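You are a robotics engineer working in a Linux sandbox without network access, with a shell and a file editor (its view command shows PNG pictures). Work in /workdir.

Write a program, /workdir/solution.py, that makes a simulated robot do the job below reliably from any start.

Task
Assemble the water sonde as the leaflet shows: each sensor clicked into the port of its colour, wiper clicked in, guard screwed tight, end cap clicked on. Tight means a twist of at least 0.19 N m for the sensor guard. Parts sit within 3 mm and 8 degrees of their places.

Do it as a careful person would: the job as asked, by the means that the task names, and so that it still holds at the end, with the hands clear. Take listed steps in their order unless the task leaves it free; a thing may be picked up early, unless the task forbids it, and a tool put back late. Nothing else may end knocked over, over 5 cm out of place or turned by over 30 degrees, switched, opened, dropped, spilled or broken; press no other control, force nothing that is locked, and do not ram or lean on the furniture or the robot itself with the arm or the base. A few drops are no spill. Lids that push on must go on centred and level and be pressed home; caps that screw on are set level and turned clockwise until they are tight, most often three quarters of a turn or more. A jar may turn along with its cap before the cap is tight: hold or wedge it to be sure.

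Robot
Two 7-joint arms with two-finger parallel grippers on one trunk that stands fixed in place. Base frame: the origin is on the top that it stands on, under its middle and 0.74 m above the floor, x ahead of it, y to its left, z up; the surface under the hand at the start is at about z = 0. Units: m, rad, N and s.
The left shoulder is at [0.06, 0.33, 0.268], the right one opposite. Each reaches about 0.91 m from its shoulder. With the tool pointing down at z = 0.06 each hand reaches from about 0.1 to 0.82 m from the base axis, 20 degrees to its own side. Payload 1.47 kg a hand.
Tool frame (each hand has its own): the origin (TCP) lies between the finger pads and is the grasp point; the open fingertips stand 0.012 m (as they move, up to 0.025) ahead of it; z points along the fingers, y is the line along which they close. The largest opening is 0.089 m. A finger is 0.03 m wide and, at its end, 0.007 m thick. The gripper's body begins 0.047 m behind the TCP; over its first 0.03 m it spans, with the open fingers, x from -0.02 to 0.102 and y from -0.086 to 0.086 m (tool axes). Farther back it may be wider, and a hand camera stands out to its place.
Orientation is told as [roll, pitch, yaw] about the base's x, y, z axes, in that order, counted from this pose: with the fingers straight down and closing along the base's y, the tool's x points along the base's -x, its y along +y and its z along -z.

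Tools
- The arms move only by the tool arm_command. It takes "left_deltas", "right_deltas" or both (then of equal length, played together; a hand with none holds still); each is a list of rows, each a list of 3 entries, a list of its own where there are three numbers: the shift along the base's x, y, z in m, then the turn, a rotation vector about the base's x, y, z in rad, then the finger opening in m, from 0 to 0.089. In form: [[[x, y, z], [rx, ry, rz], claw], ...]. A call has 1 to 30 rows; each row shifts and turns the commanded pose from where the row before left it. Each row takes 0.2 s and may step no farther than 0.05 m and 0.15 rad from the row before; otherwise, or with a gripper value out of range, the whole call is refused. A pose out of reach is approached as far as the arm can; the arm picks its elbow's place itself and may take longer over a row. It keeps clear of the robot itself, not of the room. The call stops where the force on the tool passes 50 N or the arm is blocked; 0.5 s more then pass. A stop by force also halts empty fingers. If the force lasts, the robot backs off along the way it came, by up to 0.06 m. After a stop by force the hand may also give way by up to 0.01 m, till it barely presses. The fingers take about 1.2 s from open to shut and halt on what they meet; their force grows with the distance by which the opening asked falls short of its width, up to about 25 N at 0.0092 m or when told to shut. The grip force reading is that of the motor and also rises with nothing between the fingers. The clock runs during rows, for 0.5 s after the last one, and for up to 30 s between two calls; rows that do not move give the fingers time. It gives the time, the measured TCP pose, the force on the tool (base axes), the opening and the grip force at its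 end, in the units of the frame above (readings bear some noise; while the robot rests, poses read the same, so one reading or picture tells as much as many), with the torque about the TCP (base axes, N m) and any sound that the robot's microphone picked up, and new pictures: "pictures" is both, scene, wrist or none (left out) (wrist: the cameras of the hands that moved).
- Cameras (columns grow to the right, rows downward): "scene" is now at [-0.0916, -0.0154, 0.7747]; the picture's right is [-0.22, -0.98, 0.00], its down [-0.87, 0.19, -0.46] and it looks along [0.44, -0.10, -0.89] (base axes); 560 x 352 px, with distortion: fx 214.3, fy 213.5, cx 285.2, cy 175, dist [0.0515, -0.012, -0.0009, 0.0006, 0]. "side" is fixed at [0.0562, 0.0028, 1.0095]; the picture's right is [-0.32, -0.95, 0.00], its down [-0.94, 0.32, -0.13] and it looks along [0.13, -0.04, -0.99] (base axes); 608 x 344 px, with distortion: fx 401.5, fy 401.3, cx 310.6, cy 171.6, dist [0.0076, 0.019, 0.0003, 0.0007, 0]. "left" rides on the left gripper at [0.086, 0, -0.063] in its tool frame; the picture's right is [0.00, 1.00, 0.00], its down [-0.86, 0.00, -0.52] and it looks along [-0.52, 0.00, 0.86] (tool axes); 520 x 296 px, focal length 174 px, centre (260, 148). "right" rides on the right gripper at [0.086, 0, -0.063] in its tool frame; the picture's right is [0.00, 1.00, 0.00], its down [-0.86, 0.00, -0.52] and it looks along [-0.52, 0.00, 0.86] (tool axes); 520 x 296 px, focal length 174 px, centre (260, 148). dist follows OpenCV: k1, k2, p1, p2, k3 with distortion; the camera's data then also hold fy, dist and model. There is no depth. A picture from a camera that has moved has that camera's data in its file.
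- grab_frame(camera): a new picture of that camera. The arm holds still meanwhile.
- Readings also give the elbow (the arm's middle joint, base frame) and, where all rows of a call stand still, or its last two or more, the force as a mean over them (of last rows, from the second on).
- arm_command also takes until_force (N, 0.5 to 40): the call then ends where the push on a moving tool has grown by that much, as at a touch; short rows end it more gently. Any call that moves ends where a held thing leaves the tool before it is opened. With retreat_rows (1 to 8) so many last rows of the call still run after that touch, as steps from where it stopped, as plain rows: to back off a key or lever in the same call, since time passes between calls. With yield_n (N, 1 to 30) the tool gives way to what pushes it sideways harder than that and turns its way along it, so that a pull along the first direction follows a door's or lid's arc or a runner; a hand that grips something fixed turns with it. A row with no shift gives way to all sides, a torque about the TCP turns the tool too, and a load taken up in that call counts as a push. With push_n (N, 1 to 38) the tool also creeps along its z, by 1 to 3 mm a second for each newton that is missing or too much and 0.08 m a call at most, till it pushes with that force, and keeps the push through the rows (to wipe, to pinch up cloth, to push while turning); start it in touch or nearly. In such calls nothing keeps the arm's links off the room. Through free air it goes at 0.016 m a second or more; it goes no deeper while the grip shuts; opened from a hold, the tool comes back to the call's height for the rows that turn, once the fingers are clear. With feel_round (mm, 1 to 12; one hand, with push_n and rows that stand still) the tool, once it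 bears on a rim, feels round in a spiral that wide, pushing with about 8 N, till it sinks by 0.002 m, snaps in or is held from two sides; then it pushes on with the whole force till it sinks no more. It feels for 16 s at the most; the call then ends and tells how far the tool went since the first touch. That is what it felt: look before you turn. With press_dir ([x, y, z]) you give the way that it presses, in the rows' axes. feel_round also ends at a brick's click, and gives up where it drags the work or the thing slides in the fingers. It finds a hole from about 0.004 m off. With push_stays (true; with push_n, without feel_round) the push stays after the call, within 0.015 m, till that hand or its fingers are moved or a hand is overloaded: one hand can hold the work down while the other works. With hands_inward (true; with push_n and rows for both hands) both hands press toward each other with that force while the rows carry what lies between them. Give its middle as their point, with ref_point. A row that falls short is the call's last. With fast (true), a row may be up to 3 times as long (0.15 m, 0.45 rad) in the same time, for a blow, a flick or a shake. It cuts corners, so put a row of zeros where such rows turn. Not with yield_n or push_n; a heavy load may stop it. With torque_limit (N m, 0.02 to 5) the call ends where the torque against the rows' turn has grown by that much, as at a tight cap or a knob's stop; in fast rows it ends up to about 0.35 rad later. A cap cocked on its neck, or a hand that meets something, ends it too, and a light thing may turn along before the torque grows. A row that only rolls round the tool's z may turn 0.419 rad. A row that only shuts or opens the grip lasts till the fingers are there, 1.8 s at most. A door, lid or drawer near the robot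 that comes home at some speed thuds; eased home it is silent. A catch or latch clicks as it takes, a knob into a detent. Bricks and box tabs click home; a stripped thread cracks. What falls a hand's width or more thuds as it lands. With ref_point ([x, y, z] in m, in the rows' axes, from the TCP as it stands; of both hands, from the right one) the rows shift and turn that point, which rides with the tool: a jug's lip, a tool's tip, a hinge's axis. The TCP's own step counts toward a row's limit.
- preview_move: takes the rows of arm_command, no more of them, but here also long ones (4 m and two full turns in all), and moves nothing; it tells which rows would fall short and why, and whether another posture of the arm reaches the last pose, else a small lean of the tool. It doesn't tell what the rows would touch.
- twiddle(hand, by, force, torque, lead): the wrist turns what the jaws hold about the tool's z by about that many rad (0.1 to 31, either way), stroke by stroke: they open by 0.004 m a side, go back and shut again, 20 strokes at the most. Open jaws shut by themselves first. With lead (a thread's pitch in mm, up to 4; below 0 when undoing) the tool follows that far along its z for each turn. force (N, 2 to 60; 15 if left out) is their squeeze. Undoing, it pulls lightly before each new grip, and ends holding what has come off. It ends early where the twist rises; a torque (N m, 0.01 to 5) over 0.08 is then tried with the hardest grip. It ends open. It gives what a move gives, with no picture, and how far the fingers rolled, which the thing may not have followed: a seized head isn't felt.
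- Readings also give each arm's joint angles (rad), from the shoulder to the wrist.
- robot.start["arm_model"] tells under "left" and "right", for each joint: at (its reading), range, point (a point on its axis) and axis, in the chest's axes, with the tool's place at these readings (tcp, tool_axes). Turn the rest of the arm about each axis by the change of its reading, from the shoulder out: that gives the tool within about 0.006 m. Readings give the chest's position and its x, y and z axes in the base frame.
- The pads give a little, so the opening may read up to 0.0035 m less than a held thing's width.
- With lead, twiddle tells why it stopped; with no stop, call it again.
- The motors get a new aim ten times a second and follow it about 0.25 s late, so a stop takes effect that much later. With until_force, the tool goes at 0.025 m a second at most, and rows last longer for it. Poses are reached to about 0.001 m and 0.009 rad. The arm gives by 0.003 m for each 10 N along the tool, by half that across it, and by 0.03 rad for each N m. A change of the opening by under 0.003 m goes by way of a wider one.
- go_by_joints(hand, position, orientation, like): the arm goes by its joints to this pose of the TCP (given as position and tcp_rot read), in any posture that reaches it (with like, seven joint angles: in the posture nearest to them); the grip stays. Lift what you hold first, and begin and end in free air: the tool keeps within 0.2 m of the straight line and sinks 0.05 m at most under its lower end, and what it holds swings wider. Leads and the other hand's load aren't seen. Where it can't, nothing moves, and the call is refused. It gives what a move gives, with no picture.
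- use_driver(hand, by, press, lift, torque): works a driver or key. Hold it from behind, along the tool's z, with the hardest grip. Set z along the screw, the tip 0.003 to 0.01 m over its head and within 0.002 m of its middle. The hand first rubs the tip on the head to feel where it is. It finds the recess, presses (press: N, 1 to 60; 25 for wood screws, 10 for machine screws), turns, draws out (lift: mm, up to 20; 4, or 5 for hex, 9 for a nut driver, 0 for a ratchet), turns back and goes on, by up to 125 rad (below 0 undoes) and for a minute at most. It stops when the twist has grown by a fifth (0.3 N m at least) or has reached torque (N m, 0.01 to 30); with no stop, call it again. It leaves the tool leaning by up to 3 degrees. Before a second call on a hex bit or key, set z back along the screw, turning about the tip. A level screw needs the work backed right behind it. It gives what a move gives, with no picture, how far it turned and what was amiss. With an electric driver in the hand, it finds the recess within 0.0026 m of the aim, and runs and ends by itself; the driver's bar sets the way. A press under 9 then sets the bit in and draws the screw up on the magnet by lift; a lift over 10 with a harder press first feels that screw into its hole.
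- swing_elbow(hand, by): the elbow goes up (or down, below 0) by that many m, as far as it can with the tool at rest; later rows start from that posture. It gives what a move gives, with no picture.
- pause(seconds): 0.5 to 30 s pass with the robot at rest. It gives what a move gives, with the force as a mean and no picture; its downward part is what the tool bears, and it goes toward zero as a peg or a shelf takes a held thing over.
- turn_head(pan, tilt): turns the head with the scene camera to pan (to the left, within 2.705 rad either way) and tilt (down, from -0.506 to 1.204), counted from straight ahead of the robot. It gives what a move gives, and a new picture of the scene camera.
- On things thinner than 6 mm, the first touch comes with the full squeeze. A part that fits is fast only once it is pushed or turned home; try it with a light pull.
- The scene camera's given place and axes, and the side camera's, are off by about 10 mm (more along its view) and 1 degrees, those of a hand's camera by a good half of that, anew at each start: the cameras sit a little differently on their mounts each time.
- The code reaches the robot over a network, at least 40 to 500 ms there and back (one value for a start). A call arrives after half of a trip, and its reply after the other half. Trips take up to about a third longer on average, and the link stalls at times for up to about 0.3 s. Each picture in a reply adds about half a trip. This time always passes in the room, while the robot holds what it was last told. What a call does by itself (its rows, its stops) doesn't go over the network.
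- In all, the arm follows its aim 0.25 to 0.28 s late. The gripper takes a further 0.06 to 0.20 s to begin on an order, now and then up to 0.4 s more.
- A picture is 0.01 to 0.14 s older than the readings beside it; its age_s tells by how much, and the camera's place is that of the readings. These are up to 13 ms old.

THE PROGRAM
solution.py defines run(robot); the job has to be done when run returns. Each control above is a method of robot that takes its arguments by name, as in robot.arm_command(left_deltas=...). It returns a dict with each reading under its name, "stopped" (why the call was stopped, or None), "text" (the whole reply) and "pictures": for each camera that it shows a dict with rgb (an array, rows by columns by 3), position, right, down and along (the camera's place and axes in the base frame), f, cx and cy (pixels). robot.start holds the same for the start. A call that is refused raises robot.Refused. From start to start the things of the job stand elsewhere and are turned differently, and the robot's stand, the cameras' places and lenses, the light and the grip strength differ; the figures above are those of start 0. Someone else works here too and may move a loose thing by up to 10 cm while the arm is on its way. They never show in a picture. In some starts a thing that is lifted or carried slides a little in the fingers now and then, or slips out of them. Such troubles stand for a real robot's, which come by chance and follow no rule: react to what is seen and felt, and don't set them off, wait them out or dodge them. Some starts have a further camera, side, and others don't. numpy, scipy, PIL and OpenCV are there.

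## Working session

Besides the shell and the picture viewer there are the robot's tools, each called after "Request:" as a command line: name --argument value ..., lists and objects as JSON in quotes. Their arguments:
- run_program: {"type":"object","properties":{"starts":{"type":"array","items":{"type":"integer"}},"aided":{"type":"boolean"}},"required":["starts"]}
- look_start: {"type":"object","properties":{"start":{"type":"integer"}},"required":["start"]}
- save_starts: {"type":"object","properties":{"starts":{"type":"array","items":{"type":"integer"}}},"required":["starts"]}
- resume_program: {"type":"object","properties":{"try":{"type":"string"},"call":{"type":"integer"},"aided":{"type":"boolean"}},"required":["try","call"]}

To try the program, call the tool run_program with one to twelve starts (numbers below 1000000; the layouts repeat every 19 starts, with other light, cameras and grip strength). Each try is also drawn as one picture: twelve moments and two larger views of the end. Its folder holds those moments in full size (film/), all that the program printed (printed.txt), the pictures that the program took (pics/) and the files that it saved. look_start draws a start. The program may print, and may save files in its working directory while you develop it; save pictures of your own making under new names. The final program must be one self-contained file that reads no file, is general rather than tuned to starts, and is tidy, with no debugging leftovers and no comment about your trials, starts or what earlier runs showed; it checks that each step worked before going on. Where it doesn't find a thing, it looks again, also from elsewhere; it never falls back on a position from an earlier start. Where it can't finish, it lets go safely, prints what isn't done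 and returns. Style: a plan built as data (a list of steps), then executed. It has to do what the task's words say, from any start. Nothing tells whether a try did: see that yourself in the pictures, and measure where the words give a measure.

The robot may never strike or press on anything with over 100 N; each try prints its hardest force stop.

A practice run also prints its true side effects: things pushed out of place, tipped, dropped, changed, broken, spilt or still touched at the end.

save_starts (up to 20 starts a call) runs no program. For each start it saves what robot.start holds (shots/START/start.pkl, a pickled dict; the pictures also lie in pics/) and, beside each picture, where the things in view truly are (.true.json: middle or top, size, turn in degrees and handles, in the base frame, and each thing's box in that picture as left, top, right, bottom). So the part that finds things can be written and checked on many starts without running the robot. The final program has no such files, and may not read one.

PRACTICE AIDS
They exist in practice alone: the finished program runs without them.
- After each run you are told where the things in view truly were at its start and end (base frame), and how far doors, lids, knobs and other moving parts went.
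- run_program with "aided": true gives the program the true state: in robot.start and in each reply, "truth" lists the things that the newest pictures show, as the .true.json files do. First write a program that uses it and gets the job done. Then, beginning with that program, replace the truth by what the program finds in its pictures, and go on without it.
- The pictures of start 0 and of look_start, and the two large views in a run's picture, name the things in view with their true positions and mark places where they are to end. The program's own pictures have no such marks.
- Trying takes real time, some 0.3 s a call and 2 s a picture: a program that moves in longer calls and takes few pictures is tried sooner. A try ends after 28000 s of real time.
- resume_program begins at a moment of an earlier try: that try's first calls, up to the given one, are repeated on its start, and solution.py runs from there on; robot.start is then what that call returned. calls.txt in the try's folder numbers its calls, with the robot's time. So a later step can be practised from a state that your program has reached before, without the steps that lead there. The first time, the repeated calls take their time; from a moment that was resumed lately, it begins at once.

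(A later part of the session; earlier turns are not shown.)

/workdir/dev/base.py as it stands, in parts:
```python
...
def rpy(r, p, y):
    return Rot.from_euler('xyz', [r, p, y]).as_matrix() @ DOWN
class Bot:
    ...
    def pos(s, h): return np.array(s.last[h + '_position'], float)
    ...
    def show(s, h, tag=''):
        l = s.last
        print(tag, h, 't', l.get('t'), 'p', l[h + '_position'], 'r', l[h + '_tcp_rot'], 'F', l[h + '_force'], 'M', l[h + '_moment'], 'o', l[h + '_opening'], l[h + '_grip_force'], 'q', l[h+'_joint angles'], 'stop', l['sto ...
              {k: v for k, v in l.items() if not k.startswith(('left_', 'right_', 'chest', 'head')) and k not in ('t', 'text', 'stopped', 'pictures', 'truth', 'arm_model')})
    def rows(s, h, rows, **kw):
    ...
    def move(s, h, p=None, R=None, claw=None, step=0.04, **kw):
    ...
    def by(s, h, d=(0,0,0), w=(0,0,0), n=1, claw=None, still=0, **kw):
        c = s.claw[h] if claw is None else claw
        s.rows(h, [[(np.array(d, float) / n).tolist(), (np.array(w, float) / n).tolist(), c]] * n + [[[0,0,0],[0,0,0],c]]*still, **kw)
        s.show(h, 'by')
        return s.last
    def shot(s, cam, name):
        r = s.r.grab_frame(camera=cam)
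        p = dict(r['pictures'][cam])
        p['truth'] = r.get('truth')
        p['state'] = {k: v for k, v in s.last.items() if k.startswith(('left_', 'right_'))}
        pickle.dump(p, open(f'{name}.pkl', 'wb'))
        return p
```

View /workdir/view/a.png

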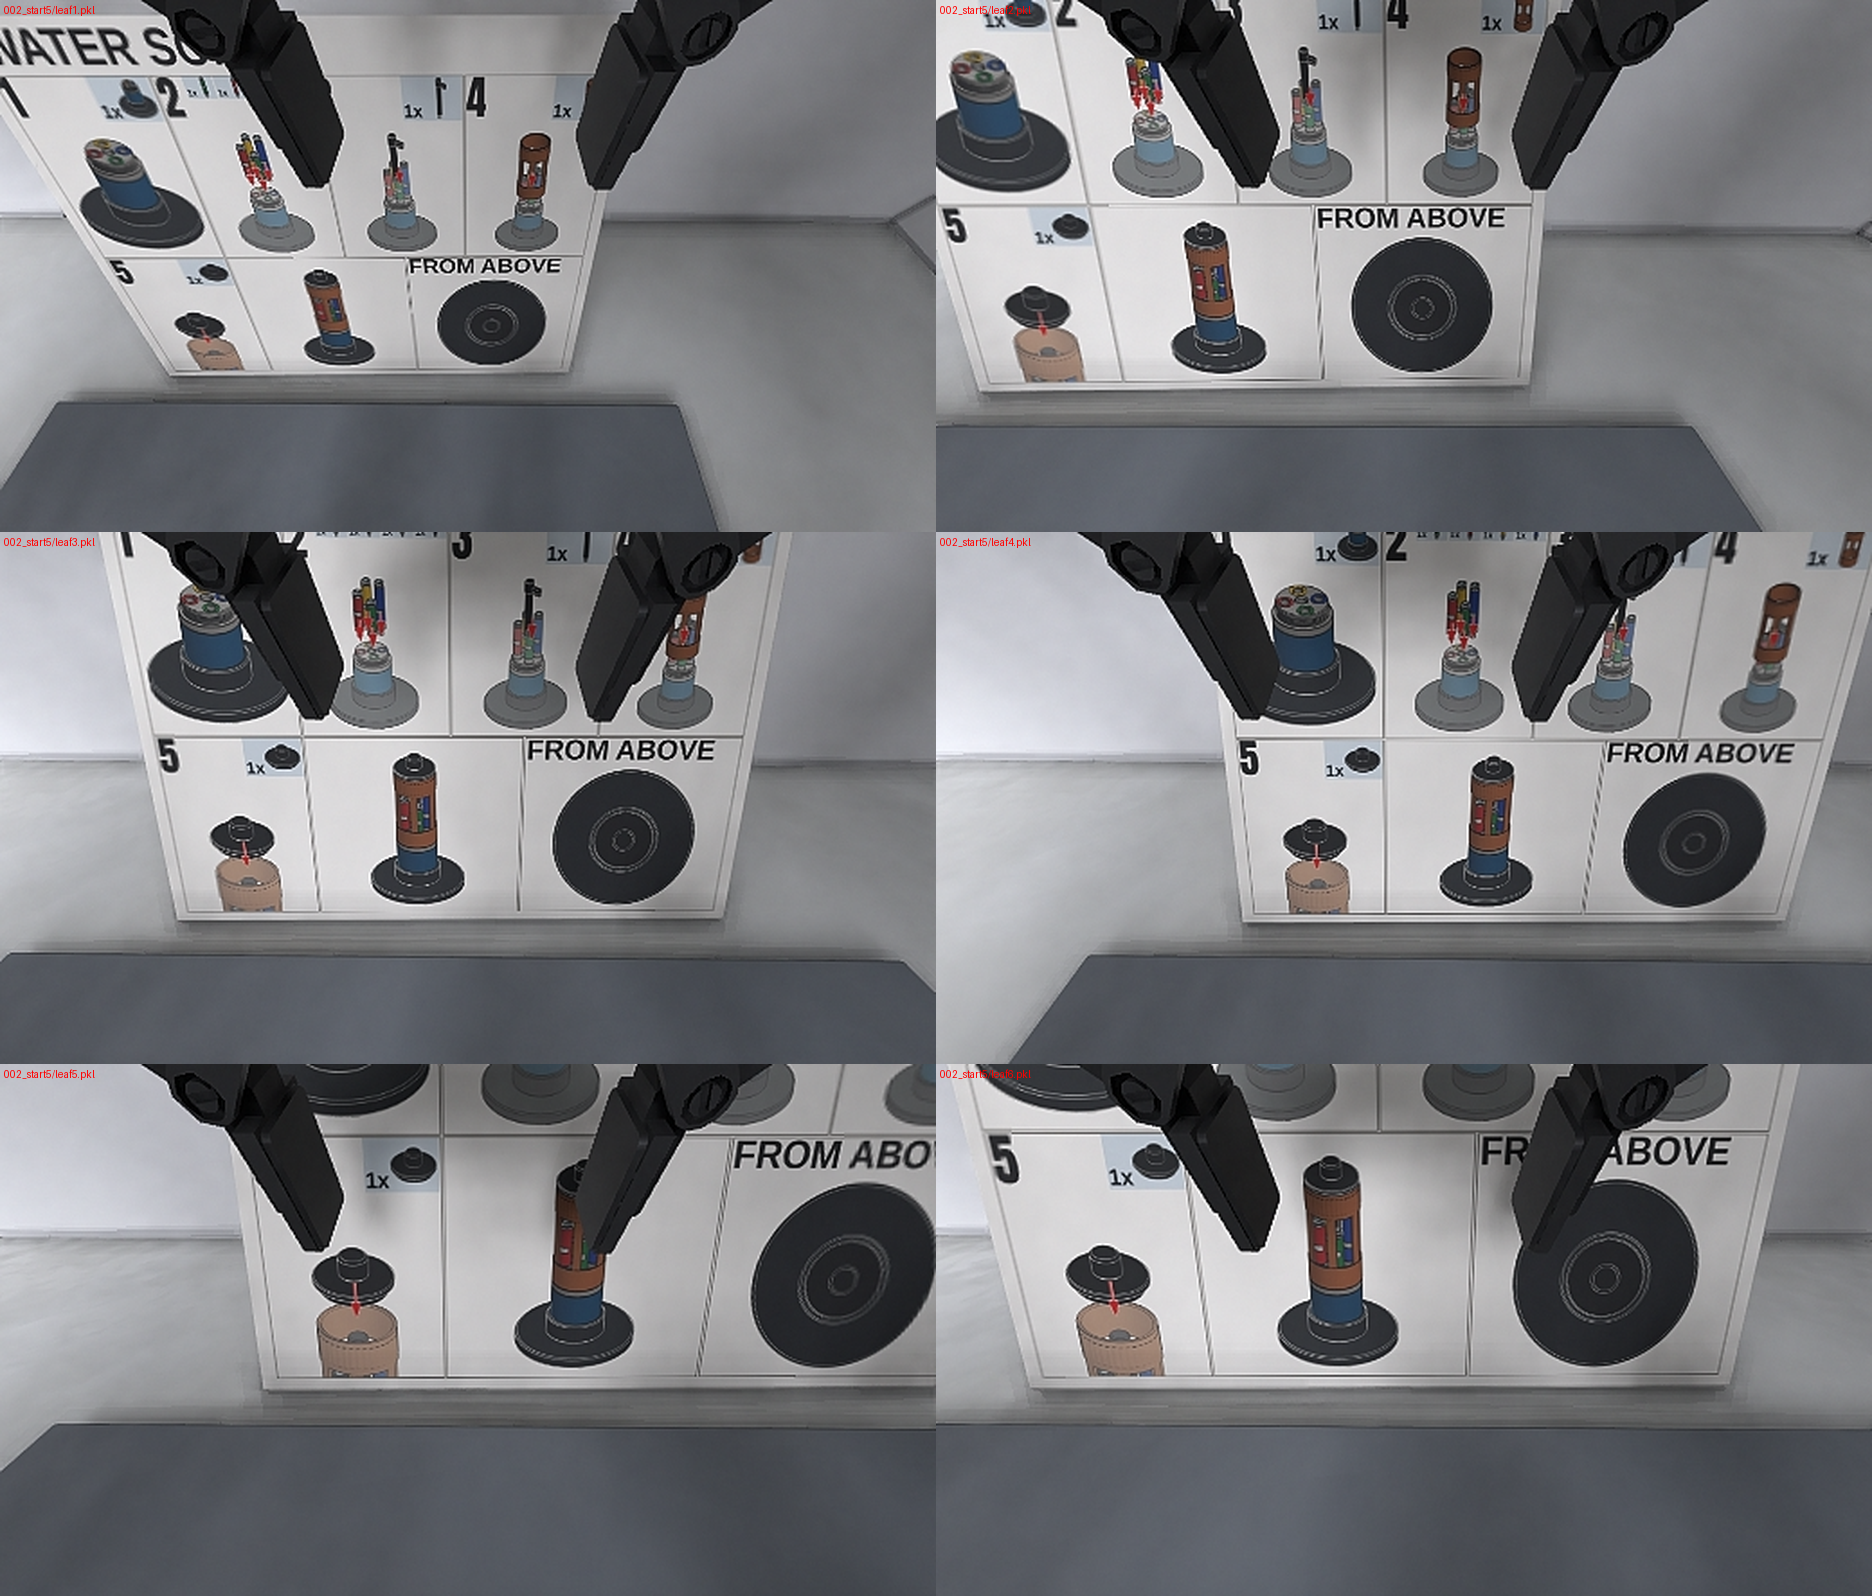

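View /workdir/view/b.png

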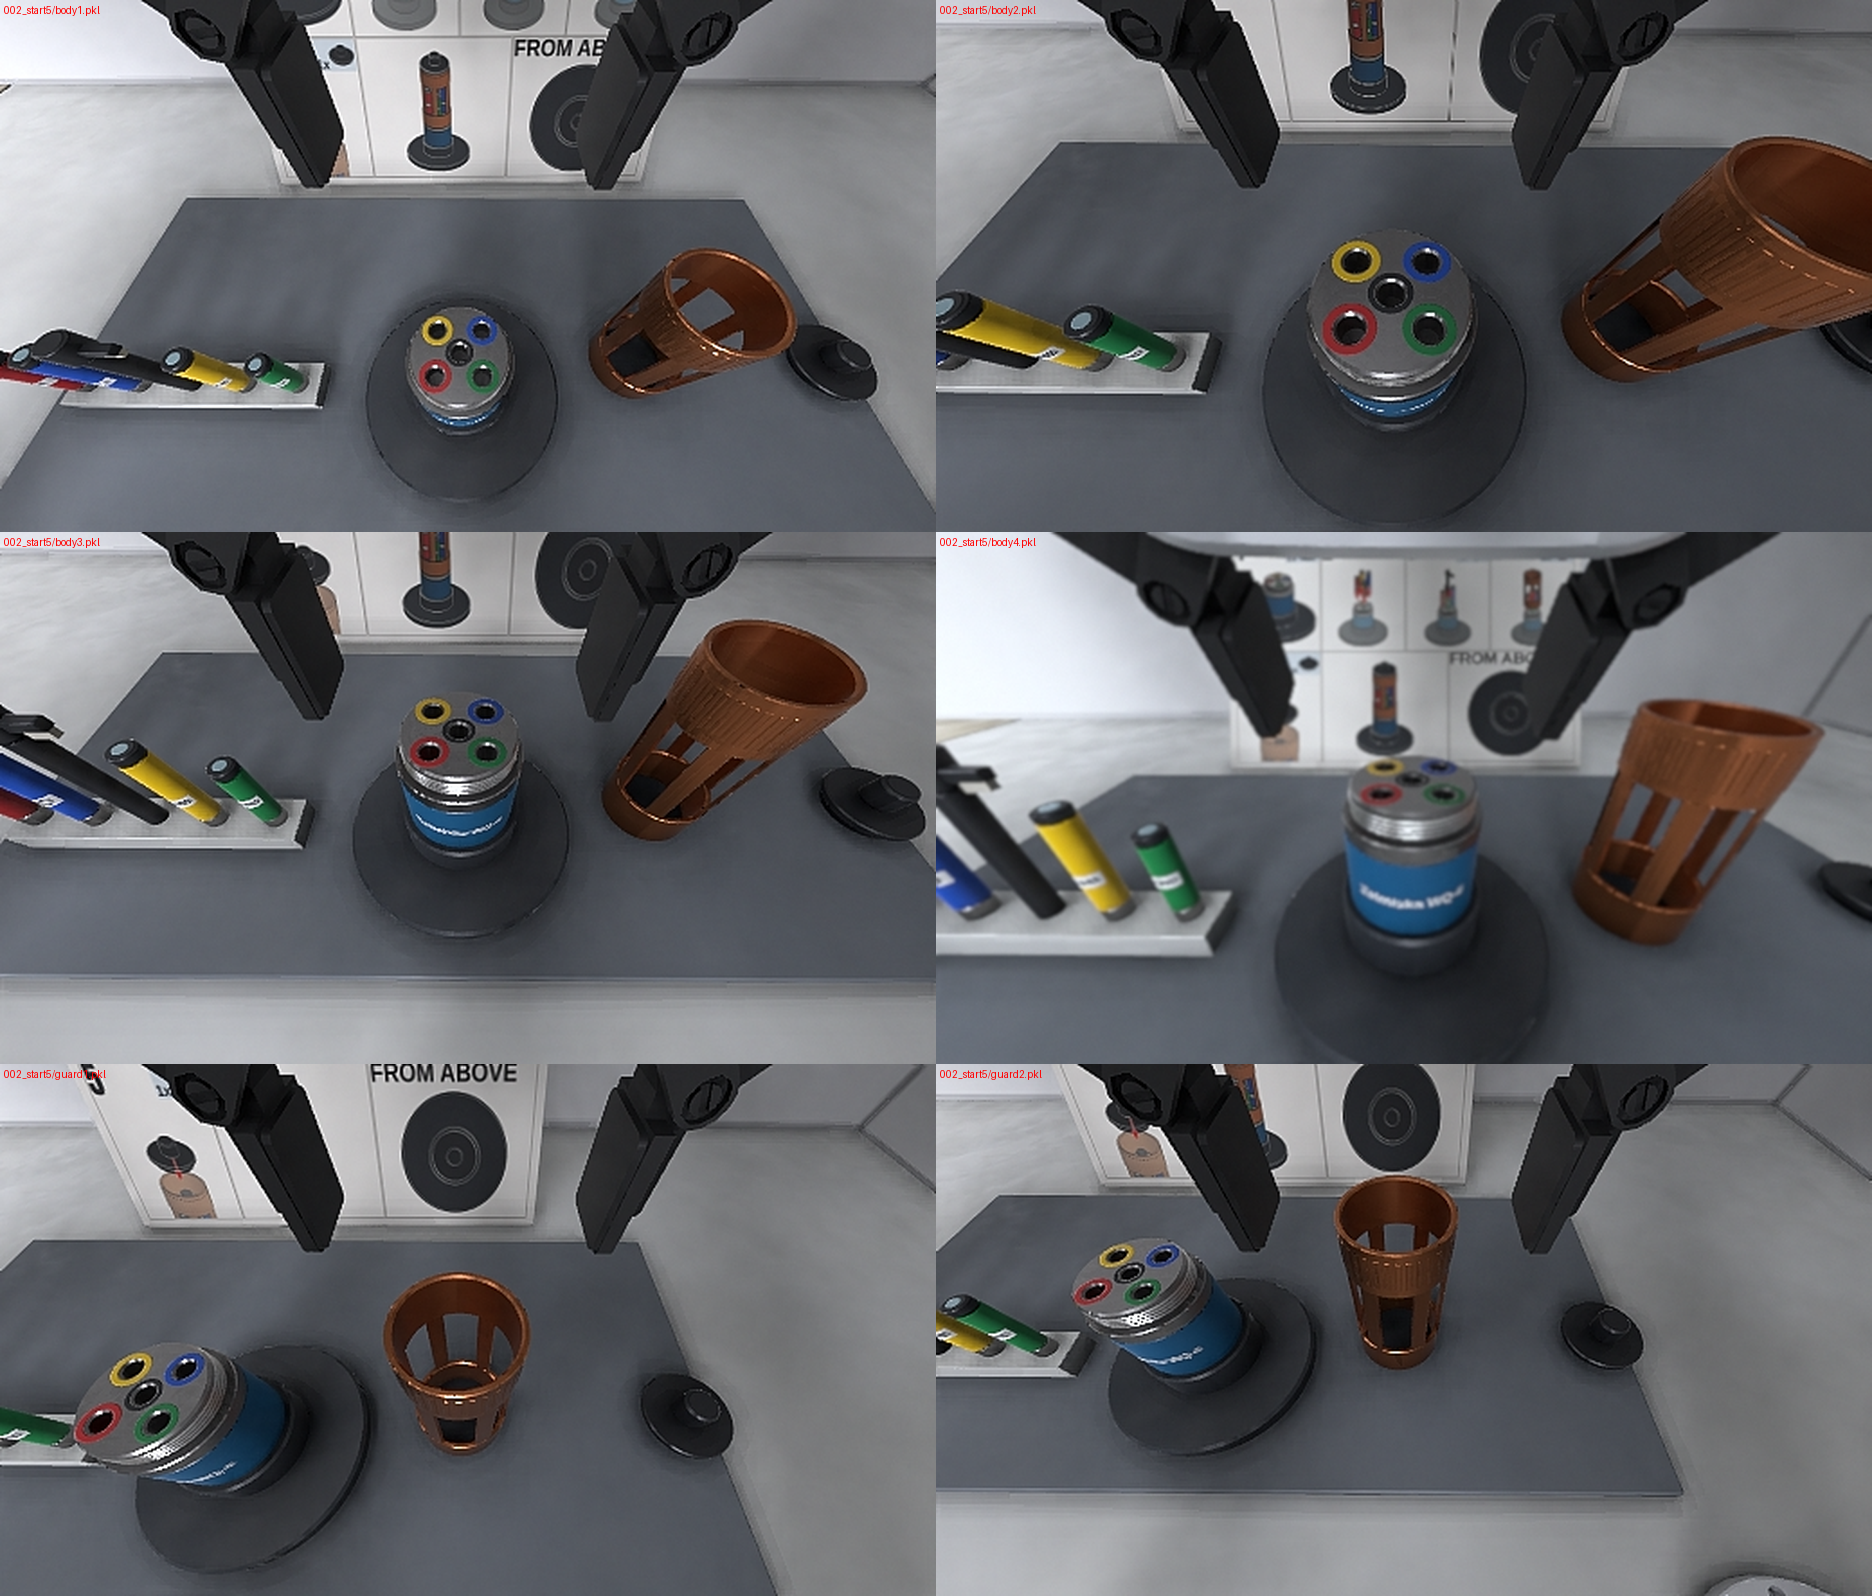

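View /workdir/view/c.png

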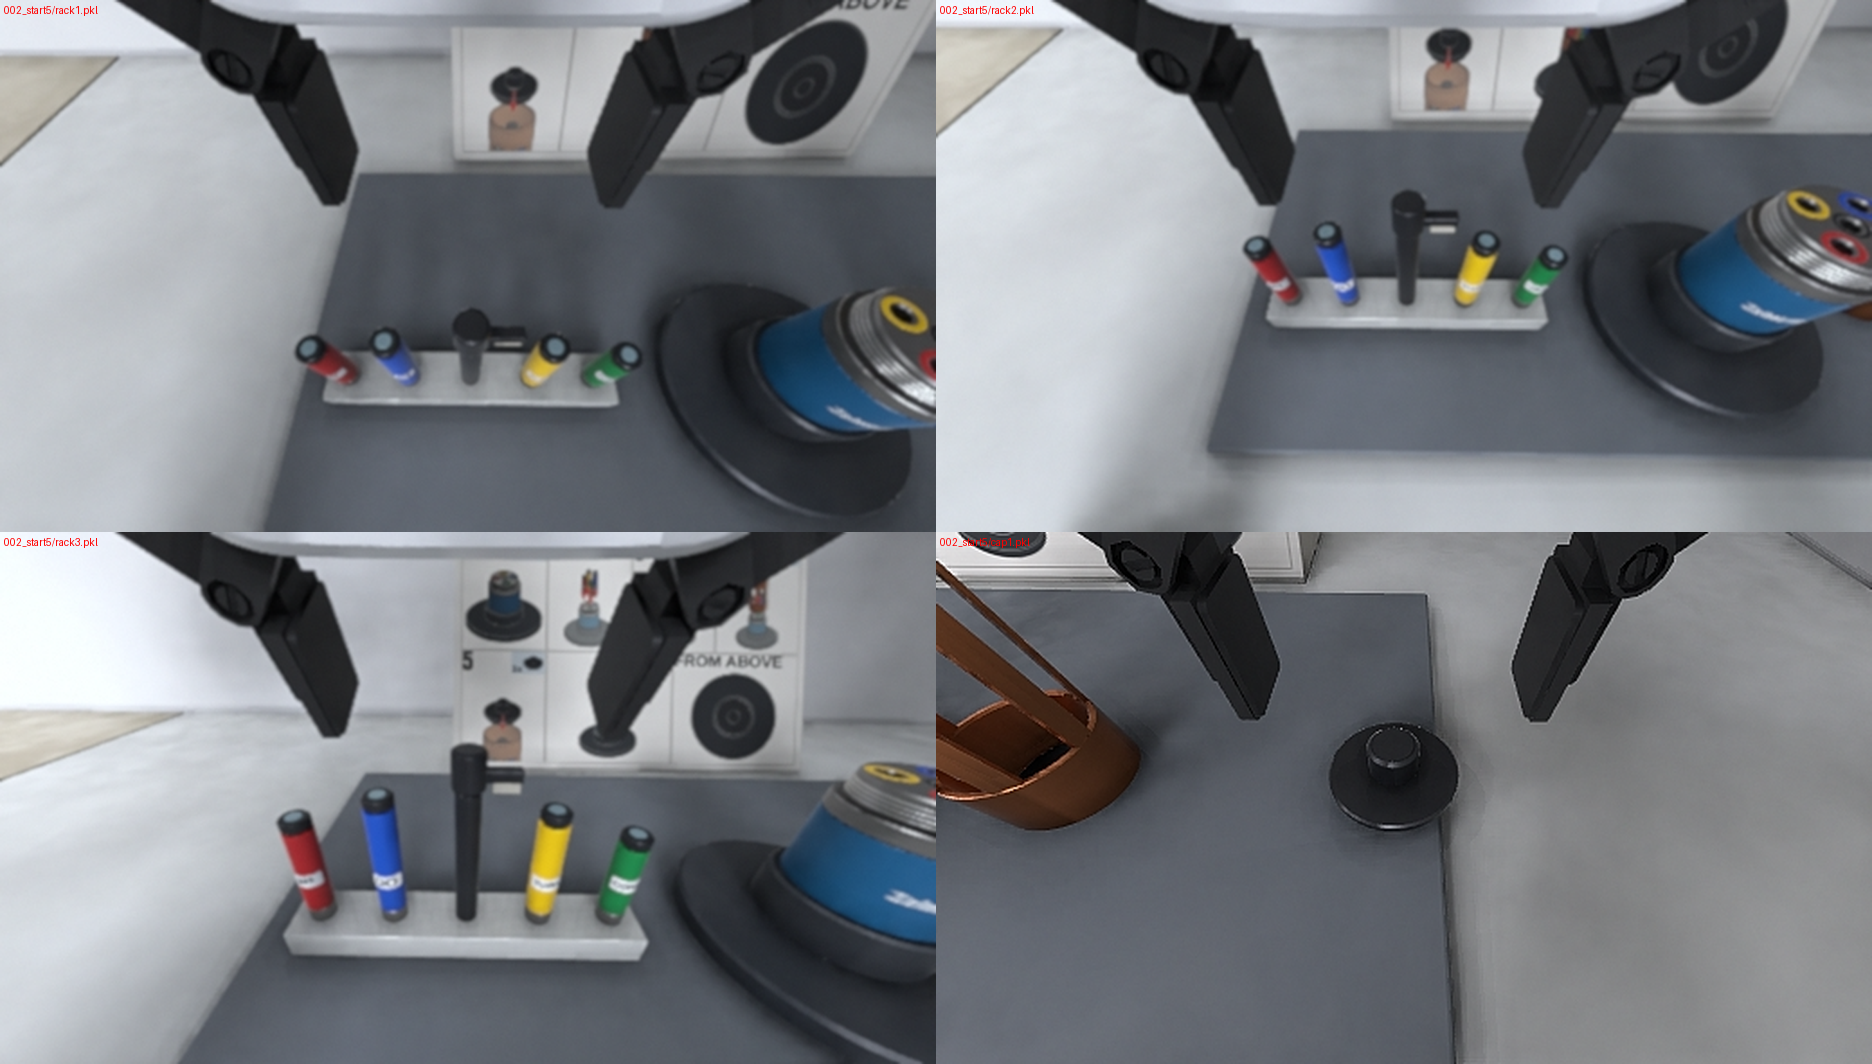

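```bash
cd /workdir; cat > dev/rect.py <<'EOF'
import pickle,numpy as np,cv2
from PIL import Image
def proj(p,X):
    d=X-p['position']; z=d@p['along']
    return np.stack([p['cx']+p['f']*(d@p['right'])/z,p['cy']+p['f']*(d@p['down'])/z],-1)
def rect(p,c,half,res):
    g=np.arange(-half,half,res)
    X=np.stack(np.broadcast_arrays(c[0]-g[:,None],c[1]-g[None,:],c[2]),-1)
    uv=proj(p,X).astype(np.float32)-0.5
    return cv2.remap(p['rgb'],uv[...,0],uv[...,1],cv2.INTER_CUBIC)
if __name__=='__main__':
    ims=[rect(pickle.load(open(f'runs/002_start5/{n}.pkl','rb')),[0.252,0.005,0.108],0.04,0.0002) for n in ['body1','body2','body3']]
    Image.fromarray(np.hstack(ims)).save('view/a.png')
EOF
python3 dev/rect.py
```

```text
(no output)
```

View /workdir/view/a.png

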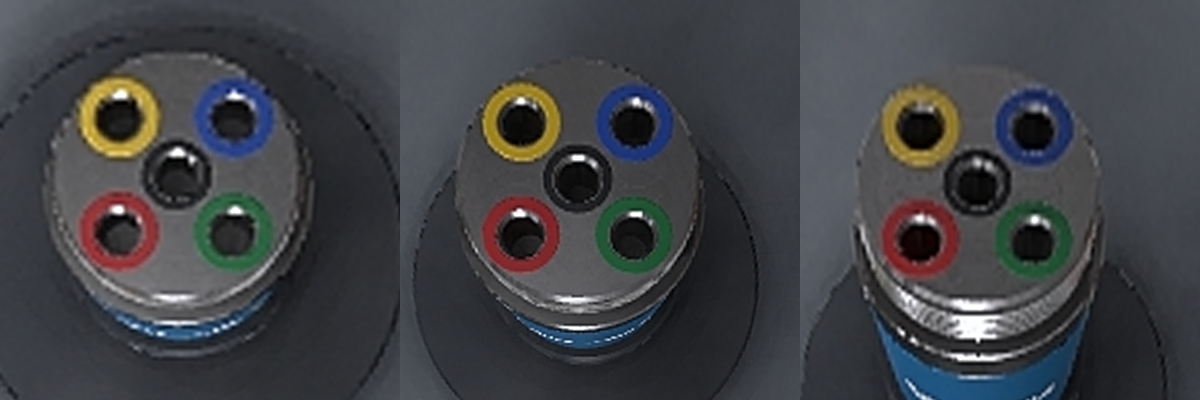

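Request:
save_starts --starts '[19,22,29,41,100,1003,5004,77777]'

```text
shots/19: start.pkl, pics/000_scene.true.json, pics/000_right.true.json, pics/000_left.true.json, pics/000_side.true.json
shots/22: start.pkl, pics/000_scene.true.json, pics/000_right.true.json, pics/000_left.true.json, pics/000_side.true.json
shots/29: start.pkl, pics/000_scene.true.json, pics/000_right.true.json, pics/000_left.true.json, pics/000_side.true.json
shots/41: start.pkl, pics/000_scene.true.json, pics/000_right.true.json, pics/000_left.true.json, pics/000_side.true.json
shots/100: start.pkl, pics/000_scene.true.json, pics/000_right.true.json, pics/000_left.true.json, pics/000_side.true.json
shots/1003: start.pkl, pics/000_scene.true.json, pics/000_right.true.json, pics/000_left.true.json, pics/000_side.true.json
shots/5004: start.pkl, pics/000_scene.true.json, pics/000_right.true.json, pics/000_left.true.json, pics/000_side.true.json
shots/77777: start.pkl, pics/000_scene.true.json, pics/000_right.true.json, pics/000_left.true.json, pics/000_side.true.json
```

```bash
cd /workdir; python3 -c "
import json,pickle,glob
import numpy as np
from PIL import Image, ImageDraw
S=[19, 22, 29, 41, 100, 1003, 5004, 77777]
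for i in S:
    th={}
    for f in glob.glob(f'shots/{i}/pics/*.true.json'):
        for t in json.load(open(f))['things']: th[t['name']]=t
    s=pickle.load(open(f'shots/{i}/start.pkl','rb'))
    print(i,i%19,s['left_position'],s['right_position'],[(c,p['rgb'].shape,p['f']) for c,p in s['pictures'].items()])
    for n,t in sorted(th.items()):
        if n in('end cap','sensor guard','sonde body'):print('   ',n,t['centre'],t['yaw'],t['tilt'],t['foot_top_z'])
W=Image.new('RGB',(520*4,296*4))
for j,i in enumerate(S):
    s=pickle.load(open(f'shots/{i}/start.pkl','rb'))
    for k,c in enumerate(['left','right']):
        W.paste(Image.fromarray(s['pictures'][c]['rgb']).rotate(180),(520*((2*j+k)%4),296*((2*j+k)//4)))
W.save('view/a.png')
"
```

```text
19 0 [0.3736, 0.1178, 0.3685] [0.4131, -0.2086, 0.3063] [('scene', (352, 560, 3), 277.6), ('right', (296, 520, 3), 173.7), ('left', (296, 520, 3), 173.7), ('side', (344, 608, 3), 455.0)]
    end cap [0.188, -0.384, 0.024] -56.0 0 [0.01, 0.039]
    sensor guard [0.27, -0.255, 0.069] 87.0 0 [0.01, 0.128]
    sonde body [0.252, -0.095, 0.059] -90.0 0 [0.01, 0.108]
22 3 [0.4082, 0.2181, 0.3126] [0.3779, -0.1025, 0.3601] [('scene', (352, 560, 3), 265.1), ('right', (296, 520, 3), 173.7), ('left', (296, 520, 3), 173.7), ('side', (344, 608, 3), 362.2)]
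    end cap [0.397, -0.228, 0.024] 113.0 0 [0.01, 0.039]
    sensor guard [0.137, -0.183, 0.029] 85.0 90 [-0.006, 0.064]
    sonde body [0.302, -0.045, 0.059] -90.0 0 [0.01, 0.108]
29 10 [0.3633, 0.1461, 0.3382] [0.3652, -0.1415, 0.3793] [('scene', (352, 560, 3), 270.7), ('right', (296, 520, 3), 173.7), ('left', (296, 520, 3), 173.7), ('side', (344, 608, 3), 466.4)]
    end cap [0.339, -0.323, 0.024] -172.0 0 [0.01, 0.039]
    sensor guard [0.281, -0.496, 0.029] 177.0 90 [-0.006, 0.064]
    sonde body [0.302, -0.095, 0.059] -90.0 0 [0.01, 0.108]
41 3 [0.3979, 0.2899, 0.3264] [0.3779, -0.1027, 0.3211] [('scene', (352, 560, 3), 208.8), ('right', (296, 520, 3), 173.7), ('left', (296, 520, 3), 173.7), ('side', (344, 608, 3), 445.6)]
    end cap [0.397, -0.228, 0.024] 113.0 0 [0.01, 0.039]
    sensor guard [0.137, -0.183, 0.029] 85.0 90 [-0.006, 0.064]
    sonde body [0.302, -0.045, 0.059] -90.0 0 [0.01, 0.108]
100 5 [0.3404, 0.3135, 0.34] [0.4623, -0.0226, 0.3537] [('scene', (352, 560, 3), 231.4), ('right', (296, 520, 3), 173.7), ('left', (296, 520, 3), 173.7), ('side', (344, 608, 3), 466.4)]
    end cap [0.272, -0.283, 0.024] 33.0 0 [0.01, 0.039]
    sensor guard [0.274, -0.127, 0.069] 149.0 0 [0.01, 0.128]
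    sonde body [0.252, 0.005, 0.059] -90.0 0 [0.01, 0.108]
1003 15 [0.4674, 0.444, 0.3415] [0.5031, 0.0125, 0.3023] [('scene', (352, 560, 3), 254.0), ('right', (296, 520, 3), 173.7), ('left', (296, 520, 3), 173.7), ('side', (344, 608, 3), 453.7)]
    end cap [0.267, -0.211, 0.024] 120.0 0 [0.01, 0.039]
    sensor guard [0.393, -0.243, 0.069] 137.0 0 [0.01, 0.128]
    sonde body [0.302, 0.005, 0.059] -90.0 0 [0.01, 0.108]
5004 7 [0.2269, 0.6941, 0.3634] [0.3908, 0.0279, 0.368] [('scene', (352, 560, 3), 232.9), ('right', (296, 520, 3), 173.7), ('left', (296, 520, 3), 173.7), ('side', (344, 608, 3), 459.5)]
    end cap [0.169, -0.233, 0.024] -41.0 0 [0.01, 0.039]
    sensor guard [0.339, -0.275, 0.069] -78.0 0 [0.01, 0.128]
    sonde body [0.252, 0.005, 0.059] -90.0 0 [0.01, 0.108]
77777 10 [0.4345, 0.1592, 0.2899] [0.3609, -0.1522, 0.3542] [('scene', (352, 560, 3), 224.4), ('right', (296, 520, 3), 173.7), ('left', (296, 520, 3), 173.7), ('side', (344, 608, 3), 456.5)]
    end cap [0.339, -0.323, 0.024] -172.0 0 [0.01, 0.039]
    sensor guard [0.281, -0.496, 0.029] 177.0 90 [-0.006, 0.064]
    sonde body [0.302, -0.095, 0.059] -90.0 0 [0.01, 0.108]
```

View /workdir/view/a.png

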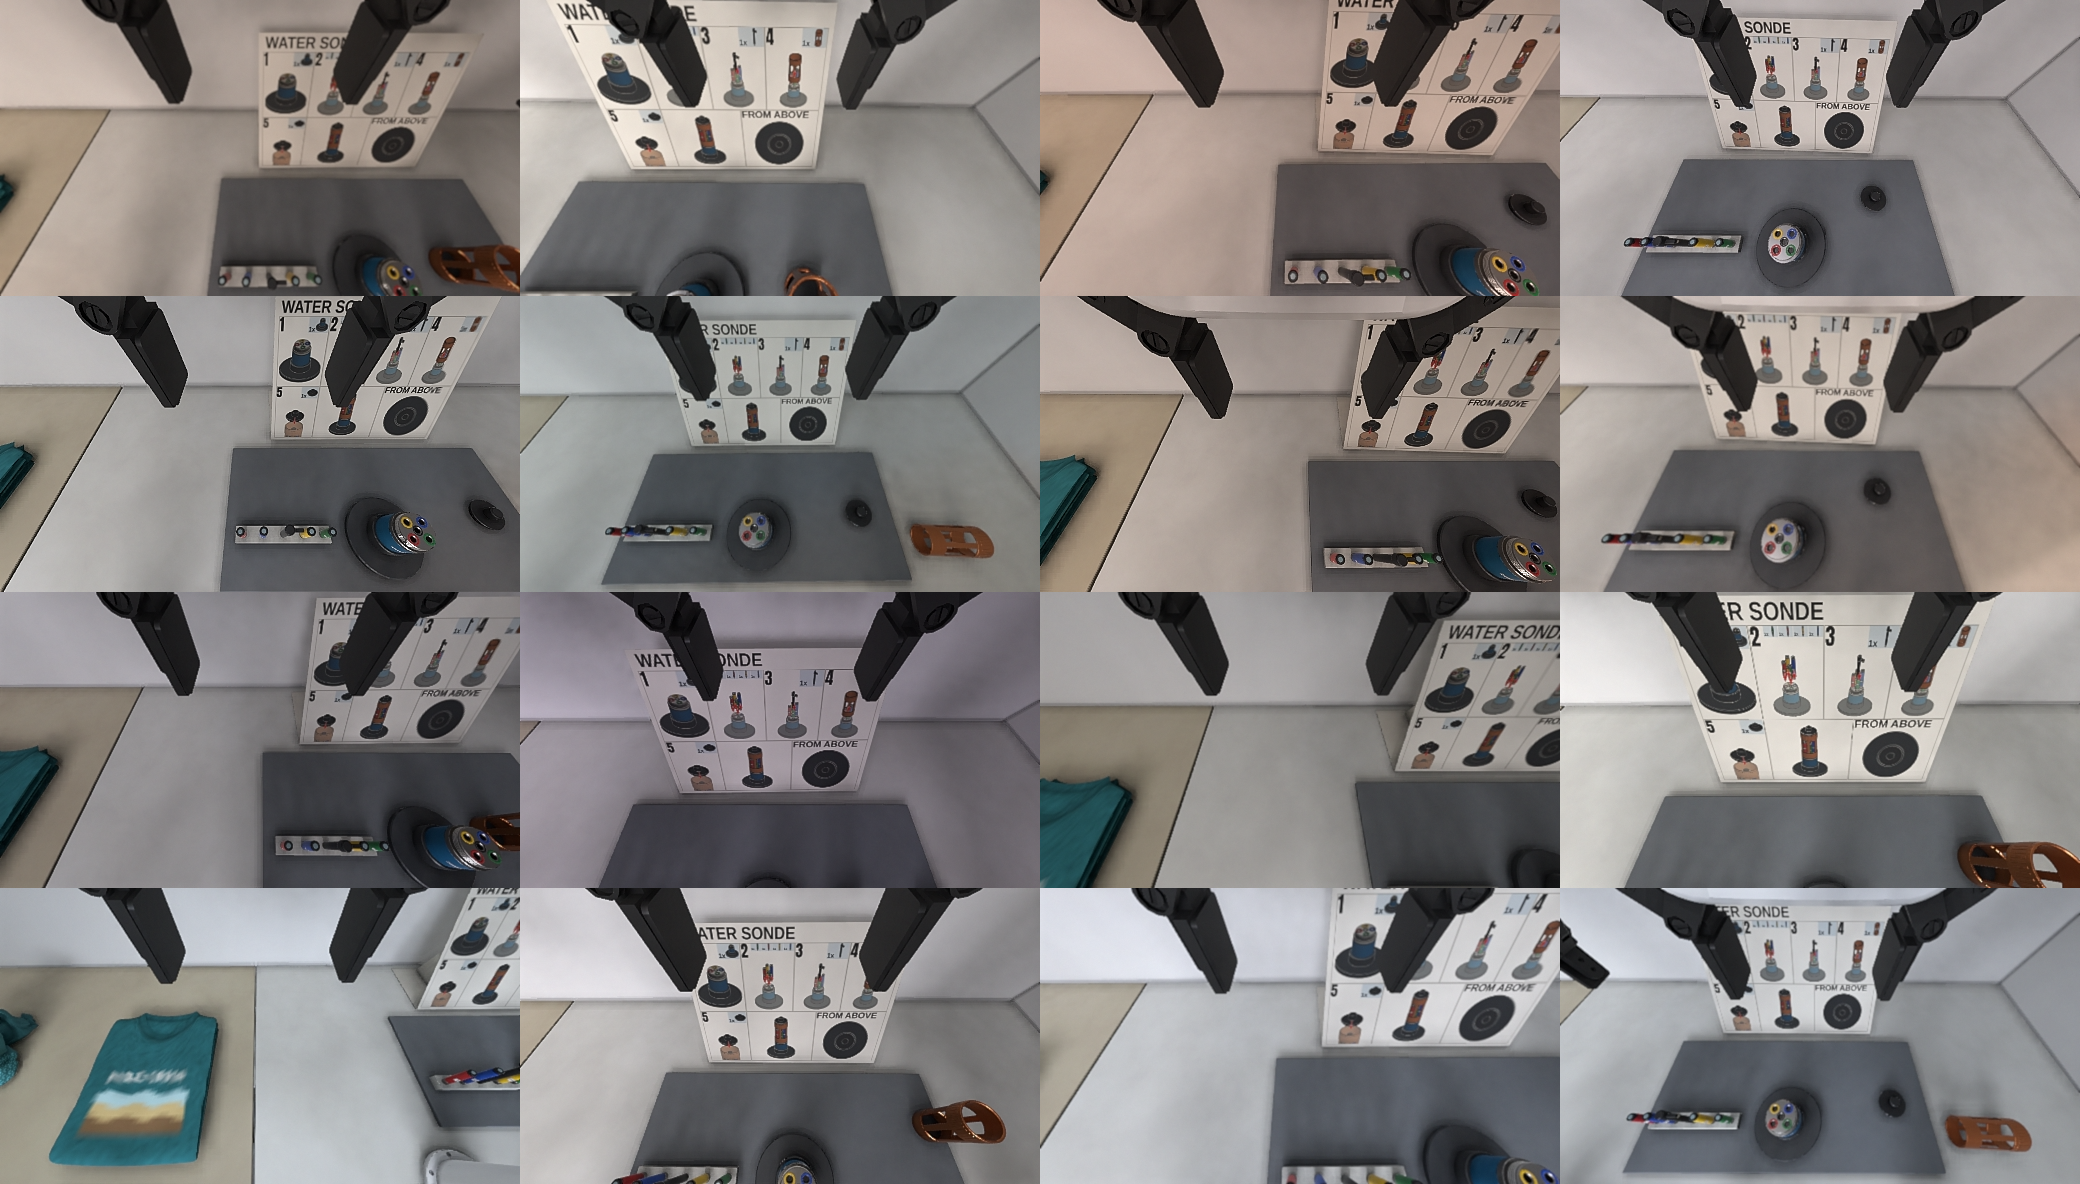

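```bash
cd /workdir; sed -i "s/, 'q', l\[h+'_joint angles'\]//; s/'pictures', 'truth', 'arm_model')})/'pictures', 'truth', 'arm_model') and 'allow' not in k})/" dev/base.py; cat dev/base.py > solution.py; cat >> solution.py <<'EOF'

def run(robot):
    b = Bot(robot)
    L='left'
    body = np.array([0.252, 0.005, 0.108])
    b.move('right', [0.40, -0.1, 0.30], rpy(0,0,0))
    b.move('right', [0.252, -0.06, 0.20], rpy(0,-0.6,1.57))
    b.move(L, [0.252, 0.10, 0.20], rpy(0,0,0))
    b.shot('right','g0')
    b.move(L, [0.252, 0.10, 0.20], rpy(0,0,-1.571))
    b.shot('right','g1')
    b.by(L,claw=0.059); b.shot('right','g2')
    b.by(L,claw=0.026); b.shot('right','g3')
    b.move('right', [0.252, -0.10, 0.19], rpy(0,-0.6,1.57))
    b.by(L); b.by(L)
    for i in range(4): b.by(L,[0.0003,0,0])
    for i in range(4): b.by(L,[-0.0003,0,0])
    for i in range(3): b.by(L,[0,0,-0.003])
    for i in range(3): b.by(L,[0,0,0.003])
    b.move(L, [0.252, 0.124, 0.13], rpy(0,0,-1.571))
    b.move(L, [0.252, 0.124, 0.09], rpy(0,0,-1.571))
    b.move(L, [0.252, 0.124, 0.088], rpy(0,0,-1.571))
    b.shot(L,'s0')
    b.by(L,claw=0.0)
    g=b.pos(L)
    b.shot(L,'s1')
    b.by(L,[0,0,0.02],n=2)
    b.by(L,[0,0,0.10],n=3)
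    b.shot(L,'s2'); b.shot('right','s3')
    t=g+np.array([-0.0113,-0.119-0.0113,0.108-0.015+0.003])
    b.move(L,t+[0,0,0.01],rpy(0,0,-1.571))
    b.move(L,t,rpy(0,0,-1.571))
    b.move(L,t,rpy(0,0,-1.571))
    print(t)
    b.shot(L,'s4'); b.shot('right','s5')
    for i in range(18):
        r=b.by(L,[0,0,-0.001],still=2)
        if r['left_force'][2]>25: break
    print(r['text'])
    b.shot(L,'s6'); b.shot('right','s7')
    for i in range(6):
        r=b.by(L,[0,0,0.001],still=2)
        if r['left_force'][2]<-4: break
    b.by(L,claw=0.026)
    b.by(L,[0,0,0.05],n=2)
EOF
```

```text
(no output)
```

Request:
run_program --starts '[7]' --aided true

```text
start 7: the program ran to its end; ended at 76 s after 70 calls; force stops 0; side effects: none; picture: runs/004_start7/film.png
truly, at the start (base frame, m): oxygen sensor middle [0.252, 0.238, 0.058], turned -90.0 degrees; turbidity sensor middle [0.252, 0.162, 0.055], turned -90.0 degrees; acidity sensor middle [0.252, 0.276, 0.052], turned -90.0 degrees; salinity sensor middle [0.252, 0.124, 0.049], turned -90.0 degrees; wiper middle [0.252, 0.193, 0.068], turned -90.0 degrees; sensor guard middle [0.339, -0.275, 0.069], turned -78.0 degrees; end cap middle [0.169, -0.233, 0.024], turned -41.0 degrees; sonde leaflet middle [0.577, 0.005, 0.133], turned -90.0 degrees; sonde body middle [0.252, 0.005, 0.059], turned -90.0 degrees; sonde kit board middle [0.307, 0.005, 0.013], turned -90.0 degrees
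truly, at the end (base frame, m): oxygen sensor middle [0.252, 0.238, 0.058], turned -90.0 degrees; turbidity sensor middle [0.252, 0.162, 0.055], turned -90.0 degrees; acidity sensor middle [0.252, 0.276, 0.052], turned -90.0 degrees; salinity sensor middle [0.241, -0.007, 0.131], turned -90.0 degrees; wiper middle [0.252, 0.193, 0.068], turned -90.0 degrees; sensor guard middle [0.339, -0.275, 0.069], turned -78.0 degrees; end cap middle [0.169, -0.233, 0.024], turned -41.0 degrees; sonde body middle [0.252, 0.005, 0.059], turned -90.0 degrees; sonde kit board middle [0.307, 0.005, 0.013], turned -90.0 degrees; sonde leaflet middle [0.577, 0.005, 0.133], turned -90.0 degrees
nap'}
by left t 61.9 p [0.2404, -0.0073, 0.1712] r [0.002, 0.0, -1.571] F [-1.7, 1.4, 5.0] M [0.03, 0.04, 0.0] o 0.014 28.2 stop None {}
by left t 63.2 p [0.2404, -0.0073, 0.1712] r [0.002, 0.0, -1.571] F [-2.7, 1.1, 7.9] M [0.06, 0.08, 0.0] o 0.014 27.7 stop None {}
by left t 64.5 p [0.2405, -0.0073, 0.1712] r [0.002, 0.0, -1.571] F [-5.8, 2.8, 10.7] M [0.08, 0.09, 0.0] o 0.014 27.3 stop None {}
by left t 65.8 p [0.2405, -0.0073, 0.1712] r [0.002, -0.002, -1.571] F [-6.4, 1.4, 14.2] M [0.1, 0.17, 0.03] o 0.014 27.8 stop None {}
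t: 65.8
left_position: [0.2405, -0.0073, 0.1712]
left_tcp_rot: [0.002, -0.002, -1.571]
left_force: [-6.4, 1.4, 14.2]
left_mean force: [-6.35, 2.31, 13.78]
left_moment: [0.1, 0.17, 0.03]
left_opening: 0.014
left_grip_force: 27.8
left_joint angles: [-0.443, -1.068, 1.241, 2.358, 0.995, 1.429, 1.868]
left_elbow: [-0.1453, 0.1772, 0.4257]
right_position: [0.2504, -0.0777, 0.1964]
right_tcp_rot: [0.003, -0.599, 1.565]
right_force: [-0.3, 0.3, -0.7]
right_mean force: [0.41, -0.05, 0.01]
right_moment: [-0.02, 0.01, -0.01]
right_opening: 0.0888
right_grip_force: 0.1
right_joint angles: [1.955, -2.019, -1.14, 2.862, -1.332, 1.522, -3.063]
right_elbow: [0.2063, -0.5666, 0.16]
left joints allow a turn about the tool's z of: [5.585, -0.349]
chest position: [0.0001, -0.0001, 0.268]
chest axes: [[1.0, 0.0, 0.0001], [0.0, 1.0, 0.0], [-0.0001, 0.0, 1.0]]
head pan, tilt: [0.065, 1.094]
by left t 67.6 p [0.2405, -0.0073, 0.1712] r [0.002, -0.002, -1.573] F [-5.4, 1.3, 11.0] M [0.09, 0.16, 0.0] o 0.014 28.3 stop None {}
by left t 68.9 p [0.2406, -0.0073, 0.1712] r [0.002, -0.002, -1.571] F [-4.9, 2.7, 10.9] M [0.03, 0.12, 0.01] o 0.014 28.5 stop None {}
by left t 70.2 p [0.2405, -0.0074, 0.1712] r [0.002, -0.002, -1.571] F [-2.9, 2.3, 10.0] M [0.07, 0.11, -0.03] o 0.014 28.0 stop None {}
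by left t 71.4 p [0.2406, -0.0073, 0.1712] r [0.002, -0.002, -1.571] F [-4.3, 3.4, 7.7] M [0.05, 0.07, 0.0] o 0.014 27.9 stop None {}
by left t 72.7 p [0.2406, -0.0073, 0.1712] r [0.002, -0.002, -1.571] F [-4.0, 1.1, 3.1] M [-0.04, 0.01, 0.0] o 0.014 28.3 stop None {}
by left t 74.0 p [0.2406, -0.0073, 0.1712] r [0.0, -0.002, -1.571] F [-3.3, -0.3, 0.8] M [-0.01, 0.05, -0.01] o 0.014 27.5 stop None {}
by left t 75.1 p [0.2416, -0.0074, 0.171] r [0.0, -0.002, -1.571] F [-0.2, 0.8, -0.5] M [-0.03, 0.0, -0.02] o 0.0255 0.1 stop None {}
by left t 76.2 p [0.2394, -0.0093, 0.2237] r [0.004, -0.003, -1.571] F [1.2, 0.0, 0.9] M [-0.06, 0.02, -0.01] o 0.0255 0.1 stop None {}
```

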